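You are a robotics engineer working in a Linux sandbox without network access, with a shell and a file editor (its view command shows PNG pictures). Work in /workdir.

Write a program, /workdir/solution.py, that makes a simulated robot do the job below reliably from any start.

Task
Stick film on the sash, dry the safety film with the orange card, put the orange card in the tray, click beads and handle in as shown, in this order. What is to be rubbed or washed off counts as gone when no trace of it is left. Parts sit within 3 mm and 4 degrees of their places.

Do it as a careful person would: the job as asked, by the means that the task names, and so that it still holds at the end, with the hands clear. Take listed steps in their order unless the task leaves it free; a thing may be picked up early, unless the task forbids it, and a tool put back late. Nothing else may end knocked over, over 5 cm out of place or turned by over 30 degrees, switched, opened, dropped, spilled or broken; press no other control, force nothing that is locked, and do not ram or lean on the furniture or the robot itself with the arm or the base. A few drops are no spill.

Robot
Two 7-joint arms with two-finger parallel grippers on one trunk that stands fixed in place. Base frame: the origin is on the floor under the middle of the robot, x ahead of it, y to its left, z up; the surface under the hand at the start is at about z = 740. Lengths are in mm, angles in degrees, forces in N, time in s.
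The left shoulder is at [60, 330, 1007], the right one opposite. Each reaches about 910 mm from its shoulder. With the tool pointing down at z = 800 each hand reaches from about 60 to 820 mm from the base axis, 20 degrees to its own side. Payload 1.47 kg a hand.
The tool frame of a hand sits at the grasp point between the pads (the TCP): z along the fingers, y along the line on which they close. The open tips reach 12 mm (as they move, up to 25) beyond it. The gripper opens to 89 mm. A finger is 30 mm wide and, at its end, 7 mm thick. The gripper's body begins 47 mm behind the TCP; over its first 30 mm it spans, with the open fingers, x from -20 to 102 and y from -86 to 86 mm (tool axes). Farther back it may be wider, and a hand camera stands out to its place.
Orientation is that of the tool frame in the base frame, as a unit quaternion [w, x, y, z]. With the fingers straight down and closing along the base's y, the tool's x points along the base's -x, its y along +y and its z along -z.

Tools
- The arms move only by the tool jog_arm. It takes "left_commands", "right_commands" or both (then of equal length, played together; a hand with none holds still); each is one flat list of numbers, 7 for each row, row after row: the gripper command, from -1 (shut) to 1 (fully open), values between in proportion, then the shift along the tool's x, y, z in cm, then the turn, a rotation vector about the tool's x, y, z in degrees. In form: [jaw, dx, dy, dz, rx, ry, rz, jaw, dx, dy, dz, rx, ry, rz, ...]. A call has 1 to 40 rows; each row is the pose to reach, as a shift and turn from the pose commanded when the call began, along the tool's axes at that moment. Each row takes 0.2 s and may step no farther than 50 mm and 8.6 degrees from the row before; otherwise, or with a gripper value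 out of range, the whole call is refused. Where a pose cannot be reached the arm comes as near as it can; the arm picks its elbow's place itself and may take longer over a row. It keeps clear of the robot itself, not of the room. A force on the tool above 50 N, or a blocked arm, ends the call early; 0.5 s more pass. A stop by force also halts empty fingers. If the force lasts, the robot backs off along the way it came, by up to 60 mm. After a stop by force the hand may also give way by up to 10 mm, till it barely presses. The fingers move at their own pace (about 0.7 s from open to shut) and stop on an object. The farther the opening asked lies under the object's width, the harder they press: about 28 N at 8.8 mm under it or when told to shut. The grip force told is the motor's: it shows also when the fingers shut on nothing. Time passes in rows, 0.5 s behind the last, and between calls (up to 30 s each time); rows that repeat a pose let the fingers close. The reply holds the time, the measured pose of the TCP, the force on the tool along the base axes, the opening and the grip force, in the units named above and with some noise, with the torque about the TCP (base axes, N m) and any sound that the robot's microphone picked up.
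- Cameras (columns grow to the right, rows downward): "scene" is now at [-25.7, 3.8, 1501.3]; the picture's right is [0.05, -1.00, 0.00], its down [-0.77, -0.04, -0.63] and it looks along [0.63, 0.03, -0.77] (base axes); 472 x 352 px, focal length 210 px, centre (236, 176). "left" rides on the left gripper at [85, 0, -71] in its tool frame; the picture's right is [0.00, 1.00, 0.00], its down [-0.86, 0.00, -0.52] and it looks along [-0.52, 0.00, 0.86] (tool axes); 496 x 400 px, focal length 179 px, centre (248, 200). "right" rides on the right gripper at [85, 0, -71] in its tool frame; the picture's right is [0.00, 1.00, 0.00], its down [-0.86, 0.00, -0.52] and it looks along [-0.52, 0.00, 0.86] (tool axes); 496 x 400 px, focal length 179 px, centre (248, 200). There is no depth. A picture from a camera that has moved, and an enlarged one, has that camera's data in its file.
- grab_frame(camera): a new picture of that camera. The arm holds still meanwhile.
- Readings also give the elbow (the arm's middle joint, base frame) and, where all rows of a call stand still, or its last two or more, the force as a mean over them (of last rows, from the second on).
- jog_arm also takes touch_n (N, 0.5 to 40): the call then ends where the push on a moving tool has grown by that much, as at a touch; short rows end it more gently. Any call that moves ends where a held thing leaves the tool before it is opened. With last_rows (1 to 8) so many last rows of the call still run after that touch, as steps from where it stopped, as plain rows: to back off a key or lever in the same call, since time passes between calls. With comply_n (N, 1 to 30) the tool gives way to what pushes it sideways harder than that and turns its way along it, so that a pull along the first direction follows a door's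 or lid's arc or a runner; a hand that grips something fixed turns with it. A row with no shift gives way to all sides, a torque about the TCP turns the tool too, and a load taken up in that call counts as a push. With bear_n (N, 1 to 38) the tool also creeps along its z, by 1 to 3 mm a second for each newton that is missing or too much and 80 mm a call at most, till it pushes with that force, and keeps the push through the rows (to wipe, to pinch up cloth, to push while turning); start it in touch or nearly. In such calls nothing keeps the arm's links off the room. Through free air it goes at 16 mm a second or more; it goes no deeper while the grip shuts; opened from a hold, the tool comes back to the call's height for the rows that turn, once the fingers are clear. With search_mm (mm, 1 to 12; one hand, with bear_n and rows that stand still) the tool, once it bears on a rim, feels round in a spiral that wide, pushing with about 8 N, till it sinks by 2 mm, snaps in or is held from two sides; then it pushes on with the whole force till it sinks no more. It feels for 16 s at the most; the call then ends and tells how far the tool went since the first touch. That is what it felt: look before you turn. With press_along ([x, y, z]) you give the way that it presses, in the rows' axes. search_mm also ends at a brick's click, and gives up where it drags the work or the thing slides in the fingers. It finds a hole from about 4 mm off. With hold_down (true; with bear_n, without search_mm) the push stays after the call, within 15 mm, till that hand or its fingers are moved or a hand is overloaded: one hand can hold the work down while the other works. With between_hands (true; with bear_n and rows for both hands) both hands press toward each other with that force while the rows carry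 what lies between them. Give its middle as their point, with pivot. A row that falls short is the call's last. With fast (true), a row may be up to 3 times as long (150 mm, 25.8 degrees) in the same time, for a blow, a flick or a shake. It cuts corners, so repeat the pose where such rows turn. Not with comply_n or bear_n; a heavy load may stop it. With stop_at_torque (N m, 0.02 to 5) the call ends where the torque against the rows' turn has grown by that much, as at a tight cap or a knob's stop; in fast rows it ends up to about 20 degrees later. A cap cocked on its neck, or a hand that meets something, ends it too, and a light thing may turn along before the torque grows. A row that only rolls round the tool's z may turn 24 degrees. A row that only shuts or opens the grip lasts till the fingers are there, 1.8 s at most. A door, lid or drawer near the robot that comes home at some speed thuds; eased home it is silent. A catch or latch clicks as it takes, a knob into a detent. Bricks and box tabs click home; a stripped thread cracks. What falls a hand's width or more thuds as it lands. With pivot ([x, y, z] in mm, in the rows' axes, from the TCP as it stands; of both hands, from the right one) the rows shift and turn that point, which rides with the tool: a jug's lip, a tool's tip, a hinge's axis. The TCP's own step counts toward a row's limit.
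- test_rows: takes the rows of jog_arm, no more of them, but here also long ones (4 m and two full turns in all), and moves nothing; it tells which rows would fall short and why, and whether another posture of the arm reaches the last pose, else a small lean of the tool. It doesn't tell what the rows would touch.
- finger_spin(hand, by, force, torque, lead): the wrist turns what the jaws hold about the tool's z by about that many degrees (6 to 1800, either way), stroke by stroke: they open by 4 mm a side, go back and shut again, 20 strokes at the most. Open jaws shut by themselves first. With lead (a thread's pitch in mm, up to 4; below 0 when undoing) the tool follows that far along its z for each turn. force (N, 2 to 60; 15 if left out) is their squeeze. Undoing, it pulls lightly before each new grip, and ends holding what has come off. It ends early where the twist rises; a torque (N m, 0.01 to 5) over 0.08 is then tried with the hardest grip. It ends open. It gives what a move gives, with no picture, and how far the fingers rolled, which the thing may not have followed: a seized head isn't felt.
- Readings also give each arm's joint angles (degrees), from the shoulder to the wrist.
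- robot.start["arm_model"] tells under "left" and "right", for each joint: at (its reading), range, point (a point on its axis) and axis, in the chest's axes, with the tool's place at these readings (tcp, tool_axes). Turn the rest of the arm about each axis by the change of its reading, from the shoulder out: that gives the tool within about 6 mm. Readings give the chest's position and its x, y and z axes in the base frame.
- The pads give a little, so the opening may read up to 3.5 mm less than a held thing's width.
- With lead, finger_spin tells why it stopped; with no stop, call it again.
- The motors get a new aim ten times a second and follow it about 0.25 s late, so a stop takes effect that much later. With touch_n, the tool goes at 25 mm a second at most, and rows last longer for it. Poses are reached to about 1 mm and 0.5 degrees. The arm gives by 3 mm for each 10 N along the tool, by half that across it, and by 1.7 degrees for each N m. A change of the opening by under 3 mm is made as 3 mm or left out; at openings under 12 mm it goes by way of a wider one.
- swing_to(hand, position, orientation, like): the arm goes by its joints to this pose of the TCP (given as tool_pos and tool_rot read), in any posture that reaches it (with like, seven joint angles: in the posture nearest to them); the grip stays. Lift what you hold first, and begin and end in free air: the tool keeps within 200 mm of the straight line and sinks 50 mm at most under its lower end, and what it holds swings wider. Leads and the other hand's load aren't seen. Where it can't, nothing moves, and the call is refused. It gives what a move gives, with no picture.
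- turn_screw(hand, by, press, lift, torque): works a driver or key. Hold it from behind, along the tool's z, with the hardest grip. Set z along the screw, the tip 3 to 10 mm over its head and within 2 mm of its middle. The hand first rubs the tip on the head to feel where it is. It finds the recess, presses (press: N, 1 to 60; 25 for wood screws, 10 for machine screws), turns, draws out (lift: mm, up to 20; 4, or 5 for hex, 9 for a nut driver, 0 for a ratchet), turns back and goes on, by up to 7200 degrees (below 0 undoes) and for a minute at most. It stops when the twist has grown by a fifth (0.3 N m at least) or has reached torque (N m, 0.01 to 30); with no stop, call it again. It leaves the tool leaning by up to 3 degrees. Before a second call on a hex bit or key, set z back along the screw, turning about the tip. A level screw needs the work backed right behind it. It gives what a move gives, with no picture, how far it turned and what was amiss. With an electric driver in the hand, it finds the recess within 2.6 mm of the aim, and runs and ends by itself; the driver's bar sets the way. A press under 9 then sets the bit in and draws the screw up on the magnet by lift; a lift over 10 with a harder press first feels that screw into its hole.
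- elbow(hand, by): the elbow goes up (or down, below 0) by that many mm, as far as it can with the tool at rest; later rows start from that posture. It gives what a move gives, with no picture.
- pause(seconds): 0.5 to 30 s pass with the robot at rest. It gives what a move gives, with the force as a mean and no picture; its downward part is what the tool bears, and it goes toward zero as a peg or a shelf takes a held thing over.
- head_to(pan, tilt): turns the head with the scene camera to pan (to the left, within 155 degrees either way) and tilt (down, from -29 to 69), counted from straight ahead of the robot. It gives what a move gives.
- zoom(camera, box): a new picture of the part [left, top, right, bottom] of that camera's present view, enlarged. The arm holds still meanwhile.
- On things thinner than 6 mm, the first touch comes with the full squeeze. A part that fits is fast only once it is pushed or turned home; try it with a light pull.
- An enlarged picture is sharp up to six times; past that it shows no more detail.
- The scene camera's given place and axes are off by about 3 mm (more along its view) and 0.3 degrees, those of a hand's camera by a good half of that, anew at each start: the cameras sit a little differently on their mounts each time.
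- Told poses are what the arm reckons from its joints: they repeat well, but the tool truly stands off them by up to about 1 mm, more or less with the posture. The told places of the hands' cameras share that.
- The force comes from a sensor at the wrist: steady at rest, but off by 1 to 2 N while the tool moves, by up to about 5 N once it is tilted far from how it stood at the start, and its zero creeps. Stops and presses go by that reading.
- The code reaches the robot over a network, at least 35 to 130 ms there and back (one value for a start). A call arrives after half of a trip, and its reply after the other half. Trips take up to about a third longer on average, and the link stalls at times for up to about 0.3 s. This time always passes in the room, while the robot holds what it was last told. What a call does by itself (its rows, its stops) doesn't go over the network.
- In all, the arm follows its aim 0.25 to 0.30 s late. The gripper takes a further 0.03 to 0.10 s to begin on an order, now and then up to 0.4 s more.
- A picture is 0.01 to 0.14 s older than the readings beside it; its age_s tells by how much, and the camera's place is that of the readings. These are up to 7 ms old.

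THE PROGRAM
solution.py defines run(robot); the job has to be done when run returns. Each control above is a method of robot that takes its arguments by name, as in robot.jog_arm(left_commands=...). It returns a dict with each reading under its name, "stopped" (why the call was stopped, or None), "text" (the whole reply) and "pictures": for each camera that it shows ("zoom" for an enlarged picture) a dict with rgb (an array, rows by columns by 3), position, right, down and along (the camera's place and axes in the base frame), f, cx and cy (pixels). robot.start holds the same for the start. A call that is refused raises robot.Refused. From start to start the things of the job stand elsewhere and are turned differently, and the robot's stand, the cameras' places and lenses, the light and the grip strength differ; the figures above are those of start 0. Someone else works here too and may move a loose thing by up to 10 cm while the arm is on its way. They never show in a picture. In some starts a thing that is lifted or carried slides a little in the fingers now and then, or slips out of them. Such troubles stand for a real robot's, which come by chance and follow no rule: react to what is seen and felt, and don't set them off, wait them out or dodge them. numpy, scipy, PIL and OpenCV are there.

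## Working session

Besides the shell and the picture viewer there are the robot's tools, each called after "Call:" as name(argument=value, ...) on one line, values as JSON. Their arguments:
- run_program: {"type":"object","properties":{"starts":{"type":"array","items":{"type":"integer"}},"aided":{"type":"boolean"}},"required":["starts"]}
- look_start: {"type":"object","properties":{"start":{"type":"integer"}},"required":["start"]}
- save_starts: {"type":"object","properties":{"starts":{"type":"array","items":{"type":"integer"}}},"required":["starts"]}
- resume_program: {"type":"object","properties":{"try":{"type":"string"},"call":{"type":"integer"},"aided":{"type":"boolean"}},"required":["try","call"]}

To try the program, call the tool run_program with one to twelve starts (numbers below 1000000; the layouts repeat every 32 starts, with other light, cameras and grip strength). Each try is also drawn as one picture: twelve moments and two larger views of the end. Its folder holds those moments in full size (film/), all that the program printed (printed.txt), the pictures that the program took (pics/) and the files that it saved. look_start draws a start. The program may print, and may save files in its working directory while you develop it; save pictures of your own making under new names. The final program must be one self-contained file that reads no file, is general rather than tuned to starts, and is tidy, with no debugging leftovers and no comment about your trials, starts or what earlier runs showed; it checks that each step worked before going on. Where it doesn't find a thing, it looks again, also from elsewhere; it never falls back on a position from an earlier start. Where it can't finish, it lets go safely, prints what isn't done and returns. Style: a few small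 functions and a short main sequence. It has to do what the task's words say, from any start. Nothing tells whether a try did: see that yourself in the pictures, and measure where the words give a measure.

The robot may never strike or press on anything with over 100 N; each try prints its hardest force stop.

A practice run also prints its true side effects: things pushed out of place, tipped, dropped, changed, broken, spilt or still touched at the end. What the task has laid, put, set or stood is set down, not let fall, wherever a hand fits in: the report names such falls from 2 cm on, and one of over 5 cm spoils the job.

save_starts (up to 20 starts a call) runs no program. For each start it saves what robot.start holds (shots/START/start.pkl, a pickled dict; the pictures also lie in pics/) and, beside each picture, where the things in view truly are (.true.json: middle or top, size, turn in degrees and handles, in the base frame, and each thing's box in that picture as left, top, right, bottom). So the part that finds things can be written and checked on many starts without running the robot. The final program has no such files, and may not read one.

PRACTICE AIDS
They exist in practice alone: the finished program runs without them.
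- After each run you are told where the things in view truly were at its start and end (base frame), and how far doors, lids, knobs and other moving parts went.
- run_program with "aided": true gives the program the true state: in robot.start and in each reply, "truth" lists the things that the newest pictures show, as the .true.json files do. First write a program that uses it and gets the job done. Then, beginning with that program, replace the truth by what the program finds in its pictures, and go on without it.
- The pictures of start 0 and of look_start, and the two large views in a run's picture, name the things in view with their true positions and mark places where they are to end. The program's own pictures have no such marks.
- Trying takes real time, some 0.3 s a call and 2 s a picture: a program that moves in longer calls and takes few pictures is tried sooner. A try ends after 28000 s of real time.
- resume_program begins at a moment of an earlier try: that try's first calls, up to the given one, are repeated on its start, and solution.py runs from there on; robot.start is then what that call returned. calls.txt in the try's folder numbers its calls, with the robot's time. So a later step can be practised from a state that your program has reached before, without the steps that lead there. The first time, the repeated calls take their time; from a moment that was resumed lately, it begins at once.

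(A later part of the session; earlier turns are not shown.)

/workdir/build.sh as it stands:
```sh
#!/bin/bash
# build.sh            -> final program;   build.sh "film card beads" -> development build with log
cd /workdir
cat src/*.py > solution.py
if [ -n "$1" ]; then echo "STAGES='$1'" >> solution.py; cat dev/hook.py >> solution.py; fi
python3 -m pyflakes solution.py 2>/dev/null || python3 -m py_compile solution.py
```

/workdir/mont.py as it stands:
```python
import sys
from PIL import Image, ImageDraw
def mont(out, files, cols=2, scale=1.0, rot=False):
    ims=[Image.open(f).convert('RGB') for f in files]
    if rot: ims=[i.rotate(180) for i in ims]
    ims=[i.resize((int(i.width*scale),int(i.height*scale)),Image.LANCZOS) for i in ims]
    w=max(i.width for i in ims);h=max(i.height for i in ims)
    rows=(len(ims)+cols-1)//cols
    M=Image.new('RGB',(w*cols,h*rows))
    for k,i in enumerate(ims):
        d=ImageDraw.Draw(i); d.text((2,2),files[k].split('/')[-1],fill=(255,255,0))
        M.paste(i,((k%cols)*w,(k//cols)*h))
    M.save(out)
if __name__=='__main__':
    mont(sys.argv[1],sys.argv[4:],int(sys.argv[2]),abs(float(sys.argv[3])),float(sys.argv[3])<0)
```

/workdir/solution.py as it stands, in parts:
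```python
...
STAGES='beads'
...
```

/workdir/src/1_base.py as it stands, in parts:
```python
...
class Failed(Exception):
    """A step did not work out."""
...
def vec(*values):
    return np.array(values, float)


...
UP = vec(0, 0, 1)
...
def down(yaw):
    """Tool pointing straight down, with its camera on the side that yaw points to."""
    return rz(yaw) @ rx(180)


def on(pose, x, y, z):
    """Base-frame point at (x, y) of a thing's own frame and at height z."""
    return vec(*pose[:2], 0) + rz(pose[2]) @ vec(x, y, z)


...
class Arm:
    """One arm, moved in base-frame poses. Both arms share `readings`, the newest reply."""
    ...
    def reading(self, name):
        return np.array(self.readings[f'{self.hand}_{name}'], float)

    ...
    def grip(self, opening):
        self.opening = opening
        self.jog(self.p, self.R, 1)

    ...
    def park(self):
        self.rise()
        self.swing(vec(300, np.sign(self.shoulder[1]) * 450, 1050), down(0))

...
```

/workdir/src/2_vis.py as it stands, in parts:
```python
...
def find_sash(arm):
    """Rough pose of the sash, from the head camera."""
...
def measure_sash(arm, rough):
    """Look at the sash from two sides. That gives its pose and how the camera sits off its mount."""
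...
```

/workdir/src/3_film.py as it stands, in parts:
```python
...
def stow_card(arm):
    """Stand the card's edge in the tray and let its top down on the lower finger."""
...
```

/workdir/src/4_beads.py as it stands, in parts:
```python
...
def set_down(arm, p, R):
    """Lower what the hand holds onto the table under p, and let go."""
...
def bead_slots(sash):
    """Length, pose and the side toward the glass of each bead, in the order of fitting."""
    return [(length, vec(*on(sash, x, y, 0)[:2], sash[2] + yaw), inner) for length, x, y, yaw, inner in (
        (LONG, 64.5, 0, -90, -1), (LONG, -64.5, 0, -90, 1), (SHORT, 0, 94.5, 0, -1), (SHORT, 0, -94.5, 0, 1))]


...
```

Call:
run_program(starts=[0], aided=true)

```text
start 0: the program ran to its end; ended at 344 s after 223 calls; force stops 0; side effects: none; picture: runs/026_start0/film.png
truly, at the start (base frame, mm): safety film middle [644.0, 210.0, 790.0], turned -90.0 degrees; orange card middle [463.0, 135.0, 785.0], turned -90.0 degrees; tray top [512.0, 312.0, 744.0], turned -102.0 degrees; long bead middle [778.0, -457.0, 745.0], turned -91.0 degrees; short bead middle [423.0, -88.0, 745.0], turned -173.0 degrees; long bead middle [735.0, -358.0, 745.0], turned -88.0 degrees; short bead middle [438.0, -338.0, 745.0], turned 168.0 degrees; sash handle middle [617.0, -383.0, 749.0], turned 42.0 degrees; small sash middle [590.0, -100.0, 773.0], turned -90.0 degrees
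truly, at the end (base frame, mm): safety film middle [644.0, 210.0, 790.0], turned -90.0 degrees; orange card middle [463.0, 135.0, 785.0], turned -90.0 degrees; tray top [512.0, 312.0, 744.0], turned -102.0 degrees; long bead middle [526.0, -100.0, 777.0], turned 90.0 degrees; short bead middle [590.0, -194.0, 777.0], turned 90.0 degrees; long bead middle [654.0, -100.0, 777.0], turned 90.0 degrees; short bead middle [590.0, -6.0, 777.0], turned 90.0 degrees; sash handle middle [685.0, -394.0, 749.0], turned 63.0 degrees; small sash middle [590.0, -100.0, 773.0], turned -90.0 degrees; sash stay box middle [880.0, -580.0, 766.0], turned -98.0 degrees; sash leaflet middle [910.0, -102.0, 873.0], turned -92.0 degrees; wood filler tub middle [1005.0, -460.0, 785.0], turned -95.0 degrees; drip tray middle [512.0, 312.0, 751.0], turned -102.0 degrees; putty tub middle [1000.0, -600.0, 785.0], turned -108.0 degrees
FAILED the handle is not between the fingers
```

View /workdir/runs/026_start0/film.png

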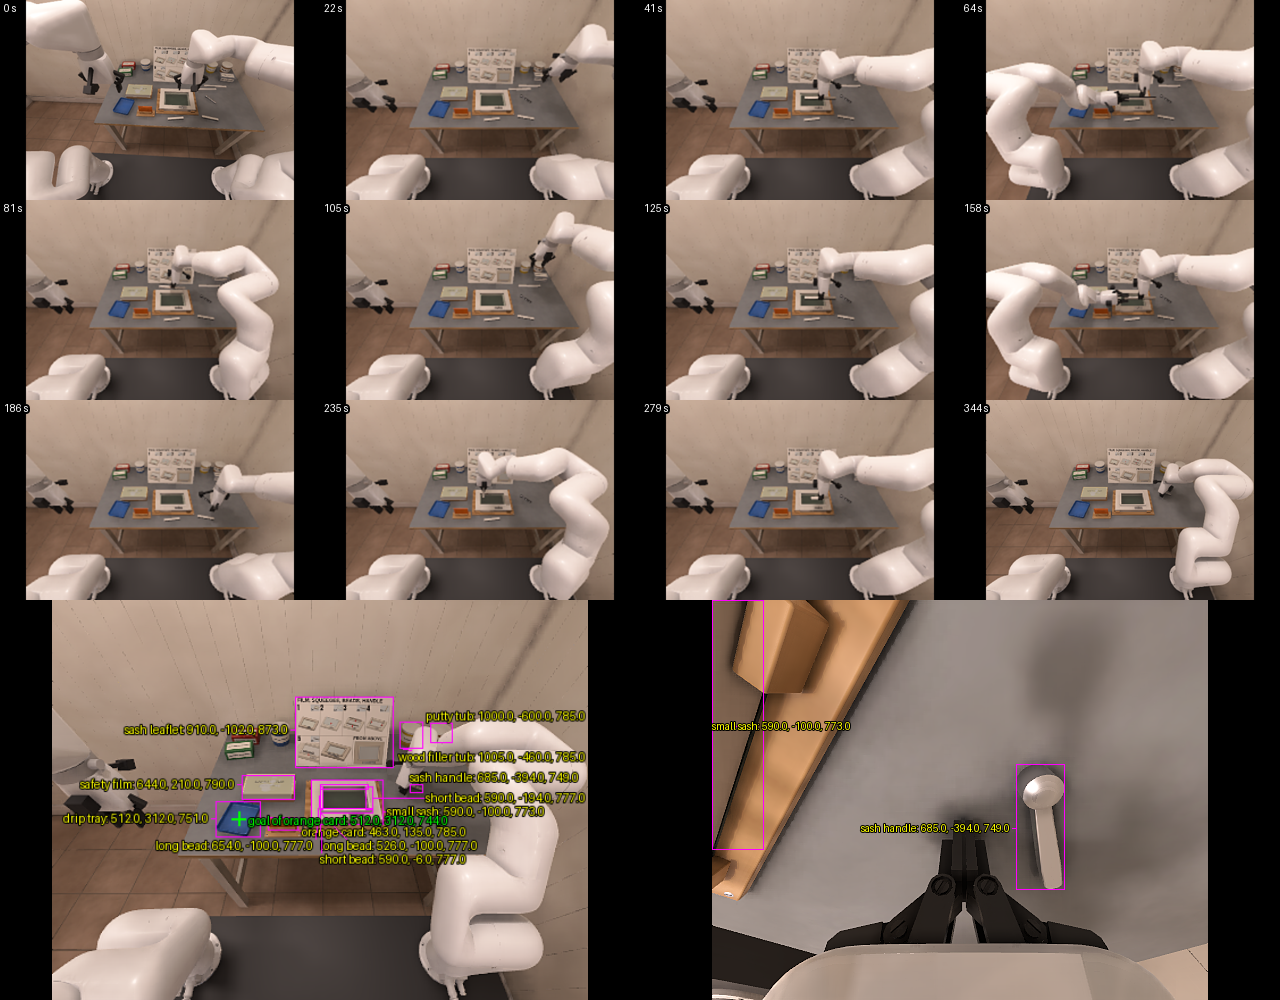

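```bash
cd /workdir; cut -c1-230 runs/026_start0/log.txt | grep -v TRUTH | sed -n '12,75p'; echo ...; cut -c1-330 runs/026_start0/log.txt | tail -22
```

```text
      match 0.84 [ 592. -101.    0.] 778.3
      refine [ 590.7  -101.22    0.14] 1.0013
12 t21 r fit_bead/pick/survey/look_down/swing  [ 481.9 -398.5 1072.8] F [-0.1 -0.4  0.1] gap 88.8 q [  6 -20 -14 122  -3  65  -7]  
13 t22 r pick/survey/look_down/go  [ 481.8 -400.5 1072.5] F [ 0.1 -0.3  0.4] gap 88.8 q [  6 -20 -14 123  -4  65  -6]  
      match 0.83 [ 732.1 -355.6   92. ] 750
      match 0.51 [ 728.1 -357.6   92. ] 759
15 t24 r fit_bead/pick/hover/grip  [ 481.9 -400.5 1072.6] F [ 0.1 -0.6  0.2] gap 60.0 q [  6 -20 -14 123  -4  65  -6]  
16 t26 r fit_bead/pick/hover/swing  [ 732.  -355.4  895.4] F [ 0.4 -0.3 -0.1] gap 60.0 q [ -7  46   8  62  -6  73 -91]  
17 t28 r fit_bead/pick/hover/go  [ 732.  -355.7  831.3] F [-0.3  0.   0.2] gap 60.0 q [ -7  49   8  68  -6  64 -91]  
      match 0.88 [ 733.1 -356.1   93. ] 750
      match 0.29 [ 733.1 -359.1   92. ] 759
      refine [ 733.72 -356.76   92.58] 1.0
19 t29 r fit_bead/pick/grip  [ 732.1 -355.4  831.6] F [0.  0.2 0.3] gap 28.8 q [ -7  49   8  68  -6  64 -91]  
20 t30 r fit_bead/pick/go  [ 734.1 -357.3  791.9] F [-0.1  0.2  1.1] gap 28.8 q [ -7  52   8  68  -7  60 -91]  
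21 t32 r fit_bead/pick/feel {'touch_n': 3} [ 733.8 -356.8  765.3] F [0.1 0.3 0.8] gap 28.8 q [ -7  55   8  69  -7  57 -91]  
22 t33 r fit_bead/pick/grip  [ 733.8 -356.9  765.6] F [0.3 0.5 1.1] gap 19.9 q [ -7  55   8  69  -7  57 -91]  
23 t34 r fit_bead/pick/rise/go  [ 733.5 -357.   795.2] F [-0.3  0.   0.1] gap 19.9 q [ -7  52   8  68  -7  60 -92]  
24 t36 r fit_bead/pick/rise/go  [ 700.2 -356.1  909.1] F [ 0.2  0.4 -0.7] gap 19.9 q [ -9  37   9  75  -6  69 -92]  
25 t40 r fit_bead/turn_bead/swing  [ 469.7 -129.6  949.6] F [ 0.2 -0.1  0. ] gap 19.9 q [ 20  -1   6 121   0  60 116]  
26 t41 r fit_bead/turn_bead/go  [ 469.9 -129.7  950.7] F [-0.2  0.1 -0.1] gap 19.9 q [ 20  -1   6 121   0  60 116]  
27 t42 l fit_bead/turn_bead/grip  [ 299.8  450.2 1049.9] F [-0.2  0.1  0.5] gap 49.9 q [ -1 -44 -17 138 -12  85 -12]  
28 t46 l fit_bead/turn_bead/swing  [470.   57.9 960. ] F [-0.9  1.1  0.8] gap 49.9 q [  6  15  -2 134  94  88  31]  
29 t46 l fit_bead/turn_bead/go  [470.3   8.8 929.7] F [-1.   1.1  0.8] gap 49.9 q [ 10  21   1 131  99  84  28]  
30 t49 l fit_bead/turn_bead/feel {'touch_n': 3} [469.3 -31.2 930.5] F [-1.2  1.1  0.7] gap 49.9 q [ 13  22   4 129 104  81  28]  
31 t51 l fit_bead/turn_bead/grip  [469.7 -30.9 930.5] F [0.6 1.2 0.9] gap 19.9 q [ 13  22   4 129 104  81  28]  
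32 t52 r fit_bead/turn_bead/grip  [ 470.2 -129.9  950.2] F [0.1 0.  0.2] gap 49.9 q [ 20  -2   6 122   0  60 116]  
33 t53 r fit_bead/turn_bead/go  [ 469.7 -130.   985.5] F [-0.1  0.1  0. ] gap 49.9 q [ 20  -3   6 118   0  66 116]  
34 t53 r fit_bead/turn_bead/go  [ 470.7 -130.3  993.2] F [-0.5 -0.3  0.4] gap 49.9 q [ 20  -3   6 116   0  67 116]  
35 t54 l fit_bead/turn_bead/go  [469.7 -31.3 930.4] F [-1.   0.9  1.2] gap 19.9 q [ 13  22   4 129 104  81  28]  
36 t57 l fit_bead/turn_bead/go  [470.1 -32.  929.1] F [-1.2  1.   0.7] gap 19.9 q [ 15  22   2 129 105  81 -62]  
      brightness 4.99
38 t61 l fit_bead/turn_bead/go  [470.  -31.1 930.9] F [-1.2  0.9  1.1] gap 19.9 q [ 11  22   7 129 104  80  28]  
39 t64 l fit_bead/turn_bead/go  [469.8 -32.  929.5] F [-1.   1.1  0.9] gap 19.9 q [  7  22  11 129 103  78 117]  
      brightness 3.75
41 t67 l fit_bead/turn_bead/go  [470.4 -31.3 930.1] F [-0.9  1.1  0.9] gap 19.9 q [  9  22   9 129 103  79  27]  
42 t70 l fit_bead/turn_bead/go  [469.8 -31.5 930.2] F [-0.9  0.9  0.8] gap 19.9 q [ 13  22   4 129 104  81 -62]  
43 t71 r fit_bead/turn_bead/grip  [ 470.7 -130.3  993.2] F [-0.2 -0.2  0.2] gap 36.0 q [ 20  -3   6 116   0  67 116]  
44 t72 r fit_bead/turn_bead/go  [ 469.6 -129.3  958.1] F [ 0.2 -0.2  0.5] gap 36.0 q [ 20  -2   6 121   0  61 116]  
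45 t73 r fit_bead/turn_bead/go  [ 469.7 -130.5  957.7] F [ 0.3 -0.3  0.2] gap 36.0 q [ 20  -2   6 121   1  61 115]  
46 t74 r fit_bead/turn_bead/grip  [ 470.3 -130.3  957.4] F [-0.6 -0.4  0.2] gap 10.8 q [ 20  -2   6 121   1  61 115]  
47 t75 l fit_bead/turn_bead/grip  [469.9 -31.4 930.2] F [-1.   0.8  0.7] gap 43.9 q [ 13  22   4 129 104  81 -62]  
48 t77 l fit_bead/turn_bead/go  [469.9  38.7 930.2] F [-1.1  0.7  1.1] gap 43.9 q [  7  20   0 132  96  87 -62]  
49 t80 l fit_bead/turn_bead/park/swing  [ 299.9  449.9 1050. ] F [-0.3  0.   0. ] gap 43.9 q [ -1 -45 -17 138 -12  85 -13]  
50 t81 r fit_bead/seat_bead/swing  [620.  -97.2 905.5] F [-0.2 -0.4  0.3] gap 10.8 q [ 32  28 -15  90  14  61 103]  
51 t82 r fit_bead/seat_bead/go  [647.9 -85.1 837. ] F [-0.1 -0.3  0.2] gap 10.8 q [ 31  39 -13  84  16  56 102]  
52 t84 r fit_bead/seat_bead/feel {'touch_n': 3} [647.8 -85.9 816.2] F [-0.2 -0.5  0.3] gap 10.8 q [ 31  41 -13  86  17  54 101]  
53 t86 r fit_bead/seat_bead/feel {'touch_n': 3} [ 646.7 -105.   816.7] F [ 0.1 -0.2  0.1] gap 10.8 q [ 29  39 -13  88  17  53  99]  stopped in row 7 (right hand): the force on the tool changed by as much as was asked; the commande
54 t88 r fit_bead/seat_bead/go  [ 647.4 -101.4  807.1] F [-0.2 -0.1  0.2] gap 10.8 q [ 33  42 -15  85  13  55 104]  
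55 t89 r fit_bead/seat_bead/feel {'touch_n': 3} [ 653.9 -101.4  806.6] F [0.  0.5 0.3] gap 10.8 q [ 32  44 -15  83  13  56 104]  stopped in row 2 (right hand): the force on the tool changed by as much as was asked; the commanded p
56 t90 r fit_bead/seat_bead/feel {'touch_n': 3} [ 654.  -101.3  806.5] F [-0.1 -0.1  0.6] gap 10.8 q [ 32  44 -15  83  13  56 104]  stopped in row 3 (right hand): the force on the tool changed by as much as was asked; the commande
57 t93 r fit_bead/seat_bead/press {'bear_n': 26} [ 654.8 -100.7  805.1] F [-12.3  -4.9  24.2] gap 10.8 q [ 32  44 -15  82  13  55 104] snap 
58 t94 r fit_bead/grip  [ 654.7 -100.8  805. ] F [ 0.  -0.3  0.2] gap 19.9 q [ 32  44 -15  83  13  55 104]  
59 t95 r fit_bead/rise/go  [ 653.8 -101.1  818.8] F [ 0.1 -0.3 -0.2] gap 19.9 q [ 32  42 -15  83  12  57 104]  
60 t96 r fit_bead/rise/go  [ 653.1 -101.3  909.9] F [-0.2 -0.9  0. ] gap 19.9 q [ 33  37 -16  76  10  68 105]  
61 t100 r fit_bead/pick/survey/look_down/swing  [ 481.4 -400.  1072.6] F [-0.3  0.3  0.6] gap 19.9 q [  6 -20 -14 123  -4  65  -6]  
62 t100 r pick/survey/look_down/go  [ 481.7 -399.8 1072.5] F [0.5 0.2 0.5] gap 19.9 q [  6 -20 -14 123  -4  65  -7]  
      match 0.36 [ 462.1 -251.6    0. ] 750
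      match 0.36 [ 562.1 -255.6    0. ] 759
64 t102 r fit_bead/pick/survey/look_down/swing  [ 631.7 -368.7 1072.1] F [ 0.1 -0.2  0.4] gap 19.9 q [  8   9 -14  92   4  67  -6]  
65 t103 r pick/survey/look_down/go  [ 631.7 -369.9 1073.5] F [-0.3 -0.1  0.4] gap 19.9 q [  8   9 -14  92   4  67  -6]  
      match 0.86 [ 776.  -455.1   90. ] 750
      match 0.57 [ 774.  -455.1   90. ] 759
67 t105 r fit_bead/pick/hover/grip  [ 631.6 -369.8 1073.4] F [-0.1  0.1  0.4] gap 60.0 q [  8   9 -14  93   4  66  -6]  
68 t108 r fit_bead/pick/hover/swing  [ 759.  -451.6  896.8] F [-0.6 -0.1  0.2] gap 60.0 q [-14  49   7  59  -6  66 -97]  
...
205 t320 r fit_bead/seat_bead/feel {'touch_n': 3} [ 582.  -188.2  825.4] F [1.5 0.  1.1] gap 10.8 q [ 18  19  -2 121  -4  30  19]  stopped in row 7 (right hand): the force on the tool changed by as much as was asked; the commanded pose now l
206 t321 r fit_bead/seat_bead/go  [ 588.4 -188.4  814.8] F [ 3.1 -0.1  0.6] gap 10.8 q [ 15  26   0 109   0  45  15]  
207 t322 r fit_bead/seat_bead/feel {'touch_n': 3} [ 588.5 -193.4  814.4] F [1.6 0.1 0.3] gap 10.8 q [ 14  26   0 109   0  45  14]  
208 t324 r fit_bead/seat_bead/feel {'touch_n': 3} [ 588.5 -193.9  806.2] F [0.4 0.  0.6] gap 10.8 q [ 14  26   0 110   0  43  14]  stopped in row 4 (right hand): the force on the tool changed by as much as was asked; the commanded pose now l
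209 t326 r fit_bead/seat_bead/press {'bear_n': 26} [ 589.  -194.   804.8] F [-10.5  -3.2  25.2] gap 10.8 q [ 14  27   0 110   0  44  14] snap 
210 t328 r fit_bead/grip  [ 589.  -194.   804.7] F [-0.3 -0.1  0.2] gap 19.9 q [ 14  26   0 110   0  43  14]  
211 t329 r fit_bead/rise/go  [ 588.1 -194.2  820. ] F [-0.2 -0.4  0.3] gap 19.9 q [ 14  25   0 110   0  45  14]  
212 t330 r fit_bead/rise/go  [ 587.5 -193.9  910. ] F [0.  0.1 0. ] gap 19.9 q [ 14  17   0 105   0  58  14]  
213 t332 r fit_handle/pick/survey/look_down/swing  [ 481.6 -398.5 1073. ] F [-0.4 -0.1  0.4] gap 19.9 q [  6 -20 -14 123  -4  65  -6]  
214 t334 r pick/survey/look_down/go  [ 481.3 -400.7 1073. ] F [-0.3 -0.1  0.2] gap 19.9 q [  6 -20 -14 123  -4  65  -6]  
215 fit_handle/pick/survey/look_down/picture TRUTH [('safety film', [644.0, 210.0, 790.0], -90.0, 0, [790.0, 791.0]), ('orange card', [463.0, 135.0, 785.0], -90.0, 5, [749.0, 821.0]), ('tray', [512.0, 312.0, 744.0], -102.0, None, None), ('long bead', [526.0, -100.0, 777.0], 90.0, 0, [767.0, 787.0]), ('short bead', [590.0, -194.0
      match 0.81 [ 648.1 -353.6   40. ] 754.4
216 t335 r fit_handle/pick/hover/grip  [ 481.3 -400.7 1072.9] F [0.1 0.  0.3] gap 60.0 q [  6 -20 -14 123  -4  65  -6]  
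217 t337 r fit_handle/pick/hover/swing  [ 648.  -352.7  897.3] F [-0.5  0.4  0.4] gap 60.0 q [  0  26  -2  94   1  60 -43]  
218 t338 r fit_handle/pick/hover/go  [ 648.4 -354.5  833.9] F [-0.2  0.3  0.1] gap 60.0 q [  0  31  -2  97   1  52 -43]  
219 fit_handle/pick/hover/picture TRUTH [('safety film', [644.0, 210.0, 790.0], -90.0, 0, [790.0, 791.0]), ('orange card', [463.0, 135.0, 785.0], -90.0, 5, [749.0, 821.0]), ('tray', [512.0, 312.0, 744.0], -102.0, None, None), ('long bead', [526.0, -100.0, 777.0], 90.0, 0, [767.0, 787.0]), ('short bead', [590.0, -194.0, 777.0], 9
      match 0.92 [ 647.6 -354.1   42. ] 754.4
      refine [ 647.37 -354.15   42.96] 1.0
220 t340 r fit_handle/pick/grip  [ 648.1 -354.5  834. ] F [-0.4  0.2  0.6] gap 30.0 q [  0  31  -2  97   1  52 -43]  
221 t341 r fit_handle/pick/go  [ 647.9 -353.8  792.3] F [0.  0.1 0. ] gap 30.0 q [ -1  35  -1  99   1  47 -46]  
222 t343 r fit_handle/pick/feel {'touch_n': 3} [ 646.9 -354.1  767.5] F [-0.4 -0.2  0.3] gap 30.0 q [ -1  37  -1  99   1  44 -46]  
223 t344 r fit_handle/pick/grip  [ 646.9 -354.1  767.9] F [-0.3 -0.1  0.3] gap 0.0 q [ -1  37  -1  99   1  44 -46]  
```

```bash
cd /workdir; cat > src/5_main.py <<'E'
# ---------------------------------------------------------------- the job

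def free_hands(left, right):
    """After a failed step: lay down what the right hand still holds, and take both hands out of the way."""
    if right.opening == 0 and right.gap > 3:
        set_down(right, on(right.sash, -30, -330, 0), down(-90))
    for arm in (right, left):
        arm.grip(max(arm.opening, arm.gap + 8))
        arm.park()


def attempt(step, left, right, *arguments):
    for _ in range(3):
        try:
            return step(*arguments)
        except Failed as trouble:
            print('FAILED', left.readings['time_s'], trouble)
            if left.opening == 0 and left.gap > 3:
                raise
            free_hands(left, right)
    raise Failed('gave up')


def run(robot):
    readings = dict(robot.start)
    left, right = Arm(robot, 'left', readings), Arm(robot, 'right', readings)
    right.park()
    left.park()
    rough = find_sash(left)
    if 'film' in STAGES:
        measure_sash(left, rough)
        attempt(stick_film, left, right, left)
    if 'card' in STAGES:
        attempt(dry_film, left, right, left)
        stow_card(left)
    left.park()
    if 'beads' in STAGES:
        measure_sash(right, rough)
        for slot in bead_slots(right.sash):
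            attempt(fit_bead, left, right, left, right, *slot)
        attempt(fit_handle, left, right, right)
        right.park()
E
cat > dev/hook.py <<'E'

import sys, time
LOG = open('log.txt', 'w')
def log(*a): print(*a, file=LOG, flush=True)
_call = Arm.call
LAST = set()
def call(self, tool, **kw):
    who = [f.name for f in __import__('traceback').extract_stack()[-6:-1] if f.name not in ('run', 'call', 'jog', 'attempt', '<module>', '_run_code', '_run_module_as_main', 'top_brightness_')]
    call.n += 1
    r = _call(self, tool, **kw)
    o = {k[0]: v for k, v in kw.items() if k in ('touch_n', 'bear_n', 'search_mm')}
    stop = (r['stopped'] or '')
    stop = 'TOUCH' if 'as much as was asked' in stop else stop[:200]
    log(call.n, 't%.0f' % r['time_s'], self.hand[0], '/'.join(who), o or '', self.p.round(1), 'F', self.reading('contact_force').round().astype(int), 'gap', self.gap, 'q', self.reading('joint angles').round().astype(int), r.get('heard') or '', stop)
    for t in r.get('truth', []):
        if t['name'] in ('safety film', 'orange card', 'long bead', 'short bead', 'sash handle', 'tray'):
            key = (t['name'], tuple(t.get('centre', t.get('top'))), t['yaw'], t.get('tilt'))
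            if key not in LAST:
                LAST.add(key); log('      T', *key, 'rel', (self.R.T @ (vec(*key[1]) - self.p)).round())
    return r
call.n = 0
Arm.call = call
_match = match
def match(picture, shape, *a):
    r = _match(picture, shape, *a); log('      match %.2f' % r[0], r[1].round(1), shape.z); return r
_refine = refine
def refine(*a, **k):
    r = _refine(*a, **k); log('      refine', r[0].round(2), round(r[1], 4)); return r
np.set_printoptions(suppress=True, linewidth=200)
_run = run
def run(robot):
    try: _run(robot)
    except Failed as e: print('GAVE UP', e)
_tb = top_brightness
def top_brightness(*a):
    r = _tb(*a); log('      brightness %.2f' % r); return r
E
./build.sh "film card beads"
```

```text
(no output)
```

Call:
run_program(starts=[0,9,13], aided=true)

```text
start 0: the program crashed; ended at 8 s after 4 calls; force stops 0; side effects: none; picture: runs/027_start0/film.png
truly, at the start (base frame, mm): safety film middle [644.0, 210.0, 790.0], turned -90.0 degrees; orange card middle [463.0, 135.0, 785.0], turned -90.0 degrees; tray top [512.0, 312.0, 744.0], turned -102.0 degrees; long bead middle [778.0, -457.0, 745.0], turned -91.0 degrees; short bead middle [423.0, -88.0, 745.0], turned -173.0 degrees; long bead middle [735.0, -358.0, 745.0], turned -88.0 degrees; short bead middle [438.0, -338.0, 745.0], turned 168.0 degrees; sash handle middle [617.0, -383.0, 749.0], turned 42.0 degrees; small sash middle [590.0, -100.0, 773.0], turned -90.0 degrees
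truly, at the end (base frame, mm): safety film middle [644.0, 210.0, 790.0], turned -90.0 degrees; orange card middle [463.0, 135.0, 785.0], turned -90.0 degrees; tray top [512.0, 312.0, 744.0], turned -102.0 degrees; long bead middle [778.0, -457.0, 745.0], turned -91.0 degrees; short bead middle [423.0, -88.0, 745.0], turned -173.0 degrees; long bead middle [735.0, -358.0, 745.0], turned -88.0 degrees; short bead middle [438.0, -338.0, 745.0], turned 168.0 degrees; sash handle middle [617.0, -383.0, 749.0], turned 42.0 degrees; drip tray middle [512.0, 312.0, 751.0], turned -102.0 degrees
Traceback (most recent call last):
  File "solution.py", line 776, in run
    try: _run(robot)
         ~~~~^^^^^^^
  File "solution.py", line 730, in run
    rough = find_sash(left)
  File "solution.py", line 329, in find_sash
    picture = arm.call('grab_frame', camera='scene')['pictures']['scene']
              ~~~~~~~~^^^^^^^^^^^^^^^^^^^^^^^^^^^^^^
  File "solution.py", line 758, in call
    log(call.n, 't%.0f' % r['time_s'], self.hand[0], '/'.join(who), o or '', self.p.round(1), 'F', self.reading('contact_force').round().astype(int), 'gap', self.gap, 'q', self.reading('joint angles').round().astype(int), r.get('heard') or '', stop)
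                          ~^^^^^^^^^^
KeyError: 'time_s'

start 9: the program crashed; ended at 8 s after 4 calls; force stops 0; side effects: none; picture: runs/027_start9/film.png
truly, at the start (base frame, mm): safety film middle [694.0, 310.0, 790.0], turned -90.0 degrees; orange card middle [513.0, 235.0, 785.0], turned -90.0 degrees; tray top [521.0, 414.0, 744.0], turned -102.0 degrees; long bead middle [560.0, -447.0, 745.0], turned -78.0 degrees; short bead middle [799.0, -334.0, 745.0], turned -170.0 degrees; long bead middle [674.0, -205.0, 745.0], turned -175.0 degrees; short bead middle [705.0, -311.0, 745.0], turned -143.0 degrees; sash handle middle [479.0, -224.0, 749.0], turned -102.0 degrees; drip tray middle [521.0, 414.0, 751.0], turned -102.0 degrees; small sash middle [640.0, 0.0, 773.0], turned -90.0 degrees
truly, at the end (base frame, mm): safety film middle [694.0, 310.0, 790.0], turned -90.0 degrees; orange card middle [513.0, 235.0, 785.0], turned -90.0 degrees; tray top [521.0, 414.0, 744.0], turned -102.0 degrees; long bead middle [560.0, -447.0, 745.0], turned -78.0 degrees; short bead middle [799.0, -334.0, 745.0], turned -170.0 degrees; long bead middle [674.0, -205.0, 745.0], turned -175.0 degrees; short bead middle [705.0, -311.0, 745.0], turned -143.0 degrees; sash handle middle [479.0, -224.0, 749.0], turned -102.0 degrees; drip tray middle [521.0, 414.0, 751.0], turned -102.0 degrees
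Traceback (most recent call last):
  File "solution.py", line 776, in run
    try: _run(robot)
         ~~~~^^^^^^^
  File "solution.py", line 730, in run
    rough = find_sash(left)
  File "solution.py", line 329, in find_sash
    picture = arm.call('grab_frame', camera='scene')['pictures']['scene']
              ~~~~~~~~^^^^^^^^^^^^^^^^^^^^^^^^^^^^^^
  File "solution.py", line 758, in call
    log(call.n, 't%.0f' % r['time_s'], self.hand[0], '/'.join(who), o or '', self.p.round(1), 'F', self.reading('contact_force').round().astype(int), 'gap', self.gap, 'q', self.reading('joint angles').round().astype(int), r.get('heard') or '', stop)
                          ~^^^^^^^^^^
KeyError: 'time_s'

start 13: the program crashed; ended at 9 s after 4 calls; force stops 0; side effects: none; picture: runs/027_start13/film.png
truly, at the start (base frame, mm): safety film middle [694.0, 160.0, 790.0], turned -90.0 degrees; orange card middle [513.0, 85.0, 785.0], turned -90.0 degrees; tray top [557.0, 251.0, 744.0], turned -72.0 degrees; long bead middle [723.0, -474.0, 750.0], turned -93.0 degrees; short bead middle [579.0, -467.0, 745.0], turned 177.0 degrees; long bead middle [821.0, -228.0, 745.0], turned 75.0 degrees; short bead middle [491.0, -496.0, 745.0], turned 106.0 degrees; sash handle middle [647.0, -413.0, 749.0], turned -119.0 degrees; drip tray middle [557.0, 251.0, 751.0], turned -72.0 degrees
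truly, at the end (base frame, mm): safety film middle [694.0, 160.0, 790.0], turned -90.0 degrees; orange card middle [513.0, 85.0, 785.0], turned -90.0 degrees; tray top [557.0, 251.0, 744.0], turned -72.0 degrees; long bead middle [723.0, -474.0, 750.0], turned -93.0 degrees; short bead middle [579.0, -467.0, 745.0], turned 177.0 degrees; long bead middle [821.0, -228.0, 745.0], turned 75.0 degrees; short bead middle [491.0, -496.0, 745.0], turned 106.0 degrees; sash handle middle [647.0, -413.0, 749.0], turned -119.0 degrees; drip tray middle [557.0, 251.0, 751.0], turned -72.0 degrees
Traceback (most recent call last):
  File "solution.py", line 776, in run
    try: _run(robot)
         ~~~~^^^^^^^
  File "solution.py", line 730, in run
    rough = find_sash(left)
  File "solution.py", line 329, in find_sash
    picture = arm.call('grab_frame', camera='scene')['pictures']['scene']
              ~~~~~~~~^^^^^^^^^^^^^^^^^^^^^^^^^^^^^^
  File "solution.py", line 758, in call
    log(call.n, 't%.0f' % r['time_s'], self.hand[0], '/'.join(who), o or '', self.p.round(1), 'F', self.reading('contact_force').round().astype(int), 'gap', self.gap, 'q', self.reading('joint angles').round().astype(int), r.get('heard') or '', stop)
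                          ~^^^^^^^^^^
KeyError: 'time_s'
```

```bash
cd /workdir; sed -i "s/r\['time_s'\]/self.readings['time_s']/" dev/hook.py; ./build.sh "film card beads"; wc -l src/*
```

```text
  220 src/1_base.py
  156 src/2_vis.py
  117 src/3_film.py
  208 src/4_beads.py
   42 src/5_main.py
  743 total
```

Call:
run_program(starts=[0,9,13], aided=true)

```text
start 0: the program ran to its end; ended at 98 s after 69 calls; force stops 0; side effects: none; picture: runs/028_start0/film.png
truly, at the start (base frame, mm): safety film middle [644.0, 210.0, 790.0], turned -90.0 degrees; orange card middle [463.0, 135.0, 785.0], turned -90.0 degrees; tray top [512.0, 312.0, 744.0], turned -102.0 degrees; long bead middle [778.0, -457.0, 745.0], turned -91.0 degrees; short bead middle [423.0, -88.0, 745.0], turned -173.0 degrees; long bead middle [735.0, -358.0, 745.0], turned -88.0 degrees; short bead middle [438.0, -338.0, 745.0], turned 168.0 degrees; sash handle middle [617.0, -383.0, 749.0], turned 42.0 degrees; small sash middle [590.0, -100.0, 773.0], turned -90.0 degrees
truly, at the end (base frame, mm): safety film middle [588.0, -101.0, 768.0], turned -90.0 degrees; orange card middle [463.0, 135.0, 785.0], turned -90.0 degrees; tray top [512.0, 312.0, 744.0], turned -102.0 degrees; long bead middle [778.0, -457.0, 745.0], turned -91.0 degrees; short bead middle [423.0, -88.0, 745.0], turned -173.0 degrees; long bead middle [735.0, -358.0, 745.0], turned -88.0 degrees; short bead middle [438.0, -338.0, 745.0], turned 168.0 degrees; sash handle middle [617.0, -383.0, 749.0], turned 42.0 degrees; small sash middle [590.0, -100.0, 773.0], turned -90.0 degrees; sash leaflet middle [910.0, -102.0, 873.0], turned -92.0 degrees
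FAILED 97.4 the card is not to be seen
GAVE UP jog_arm was refused: 1.1752808988764043 is not a number from -1 to 1

start 9: the program ran to its end; ended at 97 s after 69 calls; force stops 0; side effects: none; picture: runs/028_start9/film.png
truly, at the start (base frame, mm): safety film middle [694.0, 310.0, 790.0], turned -90.0 degrees; orange card middle [513.0, 235.0, 785.0], turned -90.0 degrees; tray top [521.0, 414.0, 744.0], turned -102.0 degrees; long bead middle [560.0, -447.0, 745.0], turned -78.0 degrees; short bead middle [799.0, -334.0, 745.0], turned -170.0 degrees; long bead middle [674.0, -205.0, 745.0], turned -175.0 degrees; short bead middle [705.0, -311.0, 745.0], turned -143.0 degrees; sash handle middle [479.0, -224.0, 749.0], turned -102.0 degrees; drip tray middle [521.0, 414.0, 751.0], turned -102.0 degrees; small sash middle [640.0, 0.0, 773.0], turned -90.0 degrees
truly, at the end (base frame, mm): safety film middle [639.0, 0.0, 772.0], turned -89.0 degrees; orange card middle [513.0, 235.0, 785.0], turned -90.0 degrees; tray top [521.0, 414.0, 744.0], turned -102.0 degrees; long bead middle [560.0, -447.0, 745.0], turned -78.0 degrees; short bead middle [799.0, -334.0, 745.0], turned -170.0 degrees; long bead middle [674.0, -205.0, 745.0], turned -175.0 degrees; short bead middle [705.0, -311.0, 745.0], turned -143.0 degrees; sash handle middle [479.0, -224.0, 749.0], turned -102.0 degrees; small sash middle [640.0, 0.0, 773.0], turned -90.0 degrees; sash leaflet middle [924.0, -18.0, 873.0], turned -89.0 degrees
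FAILED 96.2 the card is not to be seen
GAVE UP jog_arm was refused: 1.1752808988764043 is not a number from -1 to 1

start 13: the program ran to its end; ended at 101 s after 67 calls; force stops 0; side effects: none; picture: runs/028_start13/film.png
truly, at the start (base frame, mm): safety film middle [694.0, 160.0, 790.0], turned -90.0 degrees; orange card middle [513.0, 85.0, 785.0], turned -90.0 degrees; tray top [557.0, 251.0, 744.0], turned -72.0 degrees; long bead middle [723.0, -474.0, 750.0], turned -93.0 degrees; short bead middle [579.0, -467.0, 745.0], turned 177.0 degrees; long bead middle [821.0, -228.0, 745.0], turned 75.0 degrees; short bead middle [491.0, -496.0, 745.0], turned 106.0 degrees; sash handle middle [647.0, -413.0, 749.0], turned -119.0 degrees; drip tray middle [557.0, 251.0, 751.0], turned -72.0 degrees
truly, at the end (base frame, mm): safety film middle [638.0, -150.0, 767.0], turned -90.0 degrees; orange card middle [513.0, 85.0, 785.0], turned -90.0 degrees; tray top [557.0, 251.0, 744.0], turned -72.0 degrees; long bead middle [723.0, -474.0, 750.0], turned -93.0 degrees; short bead middle [579.0, -467.0, 745.0], turned 177.0 degrees; long bead middle [821.0, -228.0, 745.0], turned 75.0 degrees; short bead middle [491.0, -496.0, 745.0], turned 106.0 degrees; sash handle middle [647.0, -413.0, 749.0], turned -119.0 degrees; drip tray middle [557.0, 251.0, 751.0], turned -72.0 degrees; glazing packer box middle [960.0, 340.0, 766.0], turned -81.0 degrees
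FAILED 100.4 swing_to was refused: it found no way there; nothing moved
GAVE UP jog_arm was refused: 1.1752808988764043 is not a number from -1 to 1
```

```bash
cd /workdir; cut -c1-200 runs/028_start9/log.txt | sed -n '14,200p' | grep -v "T .* bead\|T sash" | head -100; tail -12 runs/028_start13/log.txt | cut -c1-200; ls runs/028_start9/pics
```

```text
5 t11 l measure_sash/look_down/swing  [568.4  -6.  931.3] F [0 0 0] gap 88.8 q [36 22 -1 98 -9 52 40]  
6 t12 l measure_sash/look_down/go  [569.2  -3.9 930.8] F [0 0 0] gap 88.8 q [36 21 -1 98 -8 51 40]  
7 t12 l measure_sash/look_down/picture  [569.2  -3.9 930.8] F [0 0 0] gap 88.8 q [36 21 -1 98 -8 51 40]  
      match 0.85 [637.  -2.   0.] 778.3
      refine [638.41  -2.15   0.1 ] 1.0063
8 t15 l measure_sash/look_down/swing  [636.9  63.5 950.7] F [0 0 0] gap 88.8 q [  8  31  17  81   3  65 -68]  
9 t16 l measure_sash/look_down/go  [636.8  63.4 951.8] F [0 0 0] gap 88.8 q [  8  31  17  80   3  65 -68]  
10 t16 l measure_sash/look_down/picture  [636.8  63.4 951.8] F [0 0 0] gap 88.8 q [  8  31  17  80   3  65 -68]  
      match 0.85 [637.   1.   0.] 778.3
      refine [636.81   1.     0.11] 1.0056
11 t18 l peel_film/find_film/survey/look_down/swing  [ 529.6  299.9 1072.4] F [0 0 0] gap 88.8 q [ 12 -11  -7 115  -2  64   6]  
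12 t19 l find_film/survey/look_down/go  [ 530.3  300.1 1073.6] F [0 0 0] gap 88.8 q [ 12 -11  -7 115  -2  64   5]  
13 t19 l peel_film/find_film/survey/look_down/picture  [ 530.3  300.1 1073.6] F [0 0 0] gap 88.8 q [ 12 -11  -7 115  -2  64   5]  
      match 0.77 [708.6 310.1   0. ] 790.3
14 t21 l peel_film/find_film/inspect/look_down/swing  [640.2 309.9 933.2] F [0 0 0] gap 88.8 q [ 10  15  -8 108   2  46   1]  
15 t21 l find_film/inspect/look_down/go  [640.2 310.1 933.4] F [0 0 0] gap 88.8 q [ 10  15  -8 108   2  46   0]  
16 t21 l peel_film/find_film/inspect/look_down/picture  [640.2 310.1 933.4] F [0 0 0] gap 88.8 q [ 10  15  -8 108   2  46   0]  
      match 0.80 [708.6 310.1   0. ] 790.3
      refine [709.63 310.29   0.14] 1.0
      refine [693.2  310.36   0.08] 1.0
17 t23 l stick_film/peel_film/grip  [640.2 310.1 933.4] F [0 0 0] gap 35.6 q [ 10  15  -8 108   2  46   0]  
18 t26 l stick_film/peel_film/swing  [594.7 381.9 911.9] F [0 0 0] gap 35.6 q [-26   7  15 148 -17 -25  97]  
19 t27 l stick_film/peel_film/go  [606.4 382.7 822.5] F [0 0 0] gap 35.6 q [-20  27  11 144  -8 -40  85]  
20 t29 l stick_film/peel_film/go  [633.2 381.9 799.2] F [0 0 0] gap 35.6 q [-17  34  10 137  -5 -40  83]  
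21 t30 l stick_film/peel_film/go  [635.6 382.9 820.6] F [0 0 0] gap 35.6 q [-19  29  11 138  -6 -36  85]  
      T safety film (694.0, 310.0, 797.0) -90.0 0 rel [-73.  20.  60.]
22 t31 l stick_film/peel_film/go  [634.2 381.9 819.5] F [0 0 0] gap 35.6 q [-18  30  11 138  -5 -37  84]  
      T safety film (694.0, 310.0, 796.0) -90.0 0 rel [-72.  20.  61.]
23 t32 l stick_film/peel_film/grip  [635.1 381.8 820.3] F [2 0 2] gap 0.4 q [-18  30  11 138  -5 -37  85]  
      T safety film (694.0, 310.0, 805.0) -90.0 0 rel [-72.  25.  55.]
24 t34 l stick_film/peel_film/go  [635.3 381.6 820.8] F [ 6  0 -4] gap 0.4 q [-18  29  11 138  -5 -36  84]  
25 t35 l stick_film/peel_film/go  [635.4 379.  831.3] F [ 2 -5  0] gap 0.8 q [-19  28  12 138  -6 -35  85]  
      T safety film (694.0, 310.0, 810.0) -90.0 6 rel [-68.  22.  59.]
26 t36 l stick_film/peel_film/go  [633.8 383.7 836.1] F [0 0 0] gap 0.8 q [-19  26  11 139  -5 -34  85]  
      T safety film (695.0, 316.0, 812.0) -86.0 18 rel [-68.  21.  62.]
27 t38 l stick_film/peel_film/go  [636.3 378.1 845.5] F [0 0 0] gap 0.8 q [-18  25  12 139  -5 -34  85]  
      T safety film (699.0, 311.0, 815.0) -84.0 25 rel [-67.  17.  67.]
28 t41 l stick_film/peel_film/go  [634.9 332.1 930. ] F [0 0 0] gap 0.8 q [-11   9  12 141   5 -20  84]  
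      T safety film (707.0, 289.0, 859.0) -71.0 58 rel [-43.  -8. 101.]
29 t42 l stick_film/peel_film/go  [634.6 300.  996.6] F [0 0 0] gap 0.8 q [ -7  14  14 145   9 -54  83]  
      T safety film (728.0, 267.0, 945.0) -48.0 63 rel [-33. -26. 104.]
30 t48 l stick_film/lay_film/go  [584.6 -39.2 986.2] F [0 0 0] gap 0.8 q [ 37  41  26 101  66 -69  44]  
      T safety film (678.0, -70.0, 934.0) -47.0 64 rel [-31. -26. 104.]
31 t50 l stick_film/lay_film/go  [583.5 -38.9 940.8] F [0 0 1] gap 0.8 q [ 38  46  24 102  61 -71  51]  
      T safety film (678.0, -69.0, 890.0) -45.0 65 rel [-30. -25. 104.]
32 t52 l stick_film/lay_film/go  [581.7   0.1 917.1] F [0 0 0] gap 0.8 q [ 34  44  23 112  56 -72  59]  
      T safety film (676.0, -28.0, 866.0) -44.0 66 rel [-28. -25. 104.]
33 t53 l stick_film/lay_film/go  [581.3  32.4 886.6] F [0 0 0] gap 0.8 q [ 30  43  23 118  55 -69  62]  
      T safety film (669.0, -14.0, 836.0) -66.0 49 rel [-47. -18.  99.]
34 t55 l stick_film/lay_film/go  [579.4  55.8 849.6] F [0 0 0] gap 0.8 q [ 26  42  24 122  56 -62  62]  
      T safety film (660.0, -7.0, 809.0) -68.0 48 rel [-63.   2.  90.]
35 t57 l stick_film/lay_film/go  [579.9  66.6 818.4] F [0 0 0] gap 0.8 q [ 24  41  24 122  59 -54  59]  
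      T safety film (646.0, 0.0, 792.0) -82.0 29 rel [-67.  17.  69.]
36 t58 l stick_film/lay_film/go  [578.5  69.4 808.2] F [0 0 0] gap 0.8 q [ 24  41  25 121  63 -50  55]  
      T safety film (639.0, 1.0, 787.0) -87.0 19 rel [-68.  22.  60.]
37 t59 l stick_film/lay_film/go  [579.3  70.9 802.8] F [0 0 0] gap 0.8 q [ 24  42  24 121  62 -50  56]  
      T safety film (639.0, 2.0, 784.0) -89.0 17 rel [-69.  24.  58.]
38 t60 l stick_film/lay_film/grip  [579.2  71.  802.7] F [0 0 0] gap 12.0 q [ 24  42  24 121  62 -50  56]  
      T safety film (640.0, 0.0, 781.0) -89.0 0 rel [-71.  22.  61.]
39 t63 l stick_film/lay_film/go  [541.8  70.7 835.2] F [0 0 0] gap 12.0 q [ 24  34  28 128  67 -51  56]  
      T safety film (639.0, 0.0, 772.0) -89.0 0 rel [-71.  14. 115.]
40 t64 l stick_film/lay_film/rise/go  [540.4  70.6 864.8] F [0 0 0] gap 12.0 q [ 24  29  28 127  73 -48  50]  
41 t65 l stick_film/lay_film/rise/go  [541.4  70.4 910.5] F [0 0 0] gap 12.0 q [ 24  22  29 124  83 -46  39]  
42 t66 l stick_film/lay_film/grip  [541.4  70.4 910.4] F [0 0 0] gap 0.0 q [ 24  22  29 124  84 -46  39]  
43 t69 l stick_film/lay_film/swing  [584.4  65.4 900.6] F [0 0 0] gap 0.0 q [28 26 -1 94  0 61 27]  
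44 t70 l stick_film/lay_film/go  [584.   64.6 835. ] F [0 0 0] gap 0.0 q [28 31 -1 98  0 52 27]  
45 t73 l stick_film/lay_film/feel {'t': 4} [583.4  64.9 803.2] F [0 0 1] gap 0.0 q [28 33 -1 99  0 48 27]  TOUCH
46 t74 l stick_film/lay_film/rise/go  [582.9  65.9 832.5] F [0 0 0] gap 0.0 q [27 30 -1 98  0 51 27]  
47 t75 l stick_film/lay_film/rise/go  [583.3  65.2 911. ] F [-1  0  0] gap 0.0 q [27 25  0 93  0 62 27]  
48 t76 l stick_film/look_down/swing  [571.1   1.4 909.2] F [-1  0  0] gap 0.0 q [ 36  22  -1 100  -8  48  40]  
49 t77 l stick_film/look_down/go  [570.   -0.7 909.2] F [0 0 0] gap 0.0 q [ 36  22  -1 100  -9  47  40]  
50 t77 l stick_film/look_down/picture  [570.   -0.7 909.2] F [0 0 0] gap 0.0 q [ 36  22  -1 100  -9  47  40]  
51 t79 l dry_film/take_card/survey/look_down/swing  [ 529.6  300.8 1073.9] F [0 0 1] gap 0.0 q [ 12 -12  -7 115  -3  64   6]  
52 t80 l take_card/survey/look_down/go  [ 530.8  299.  1071.4] F [0 0 0] gap 0.0 q [ 12 -11  -7 115  -2  65   6]  
53 t80 l dry_film/take_card/survey/look_down/picture  [ 530.8  299.  1071.4] F [0 0 0] gap 0.0 q [ 12 -11  -7 115  -2  65   6]  
      match 0.58 [520.6 238.1   0. ] 819
      match 0.54 [514.6 234.1   6. ] 801
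54 t82 l dry_film/take_card/survey/look_down/swing  [ 680.3  270.2 1072.9] F [0 0 0] gap 0.0 q [11 20 -7 78  2 71  5]  
55 t82 l take_card/survey/look_down/go  [ 680.2  270.3 1072.8] F [0 0 0] gap 0.0 q [11 20 -7 78  2 71  5]  
56 t82 l dry_film/take_card/survey/look_down/picture  [ 680.2  270.3 1072.8] F [0 0 0] gap 0.0 q [11 20 -7 78  2 71  5]  
      match 0.42 [896.7 456.4   4. ] 819
      match 0.37 [906.7 466.4   6. ] 801
57 t84 l dry_film/take_card/survey/look_down/swing  [ 440.2  129.8 1073. ] F [0 0 0] gap 0.0 q [ 19 -18  10 121  -3  66  30]  
58 t85 l take_card/survey/look_down/go  [ 440.2  129.8 1073.1] F [0 0 0] gap 0.0 q [ 19 -18  10 121  -3  67  30]  
59 t85 l dry_film/take_card/survey/look_down/picture  [ 440.2  129.8 1073.1] F [0 0 0] gap 0.0 q [ 19 -18  10 121  -3  67  30]  
      match 0.50 [512.9 232.    2. ] 819
      match 0.51 [510.9 234.    4. ] 801
60 t88 l dry_film/take_card/survey/look_down/swing  [ 470.8  438.9 1072.7] F [0 0 0] gap 0.0 q [  5 -21 -18 122  -4  66 -12]  
61 t90 l take_card/survey/look_down/go  [ 469.8  441.3 1072.9] F [0 0 0] gap 0.0 q [  5 -21 -18 123  -4  65 -11]  
62 t90 l dry_film/take_card/survey/look_down/picture  [ 469.8  441.3 1072.9] F [0 0 0] gap 0.0 q [  5 -21 -18 123  -4  65 -11]  
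      match 0.47 [514.4 256.    6. ] 819
      match 0.47 [512.4 250.   -8. ] 801
63 t93 l dry_film/take_card/survey/look_down/swing  [ 669.3  440.5 1073.2] F [0 0 0] gap 0.0 q [ -2  19 -11  79   6  71 -14]  
64 t93 l take_card/survey/look_down/go  [ 669.8  440.5 1071.8] F [0 0 0] gap 0.0 q [ -2  19 -11  79   6  71 -14]  
65 t93 l dry_film/take_card/survey/look_down/picture  [ 669.8  440.5 1071.8] F [0 0 0] gap 0.0 q [ -2  19 -11  79   6  71 -14]  
      match 0.57 [896.4 478.4   8. ] 819
      match 0.45 [906.4 482.4   6. ] 801
66 t95 l dry_film/take_card/survey/look_down/swing  [ 670.4   80.3 1072.7] F [0 0 0] gap 0.0 q [26 30 -3 61 -4 78 24]  
67 t96 l take_card/survey/look_down/go  [ 670.4   80.5 1073.1] F [0 0 0] gap 0.0 q [26 30 -3 62 -3 77 24]  
68 t96 l dry_film/take_card/survey/look_down/picture  [ 670.4   80.5 1073.1] F [0 0 0] gap 0.0 q [26 30 -3 62 -3 77 24]  
      match 0.53 [515.8  84.4   2. ] 819
      match 0.51 [511.8  84.4   4. ] 801
60 t96 l dry_film/take_card/survey/look_down/swing  [ 471.6  289.2 1073. ] F [0 1 0] gap 0.0 q [ 11 -22  -4 125  -4  66   8]  
61 t97 l take_card/survey/look_down/go  [ 471.6  291.4 1073. ] F [-1  1  0] gap 0.0 q [ 11 -22  -4 125  -4  66   9]  
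62 t97 l dry_film/take_card/survey/look_down/picture  [ 471.6  291.4 1073. ] F [-1  1  0] gap 0.0 q [ 11 -22  -4 125  -4  66   9]  
      match 0.48 [516.1 106.4   4. ] 819
      match 0.49 [512.1 100.4  -8. ] 801
63 t100 l dry_film/take_card/survey/look_down/swing  [ 672.   290.  1072.6] F [-1  0  0] gap 0.0 q [ 9 17 -7 81  1 70  3]  
64 t100 l take_card/survey/look_down/go  [ 671.9  290.2 1073.1] F [-1  1  0] gap 0.0 q [ 9 17 -7 81  1 70  3]  
65 t100 l dry_film/take_card/survey/look_down/picture  [ 671.9  290.2 1073.1] F [-1  1  0] gap 0.0 q [ 9 17 -7 81  1 70  3]  
      match 0.60 [898.1 328.2   8. ] 819
      match 0.45 [908.1 330.2   6. ] 801
000_left.json
000_left.png
000_right.json
000_right.png
000_scene.json
000_scene.png
005_scene.json
005_scene.png
008_zoom.json
008_zoom.png
012_zoom.json
012_zoom.png
015_zoom.json
015_zoom.png
019_zoom.json
019_zoom.png
062_zoom.json
062_zoom.png
065_zoom.json
065_zoom.png
069_zoom.json
069_zoom.png
072_zoom.json
072_zoom.png
076_zoom.json
076_zoom.png
080_zoom.json
080_zoom.png
083_zoom.json
083_zoom.png
```

```bash
cd /workdir; python3 mont.py tmp/m.png 3 0.8 runs/028_start9/pics/062_zoom.png runs/028_start9/pics/065_zoom.png runs/028_start9/pics/072_zoom.png runs/028_start13/pics/06[0-9]_zoom.png $(ls runs/028_start0/pics/06[0-3]_zoom.png) ; python3 -c "
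from PIL import Image; print(Image.open('tmp/m.png').size)"
```

```text
(1188, 960)
```

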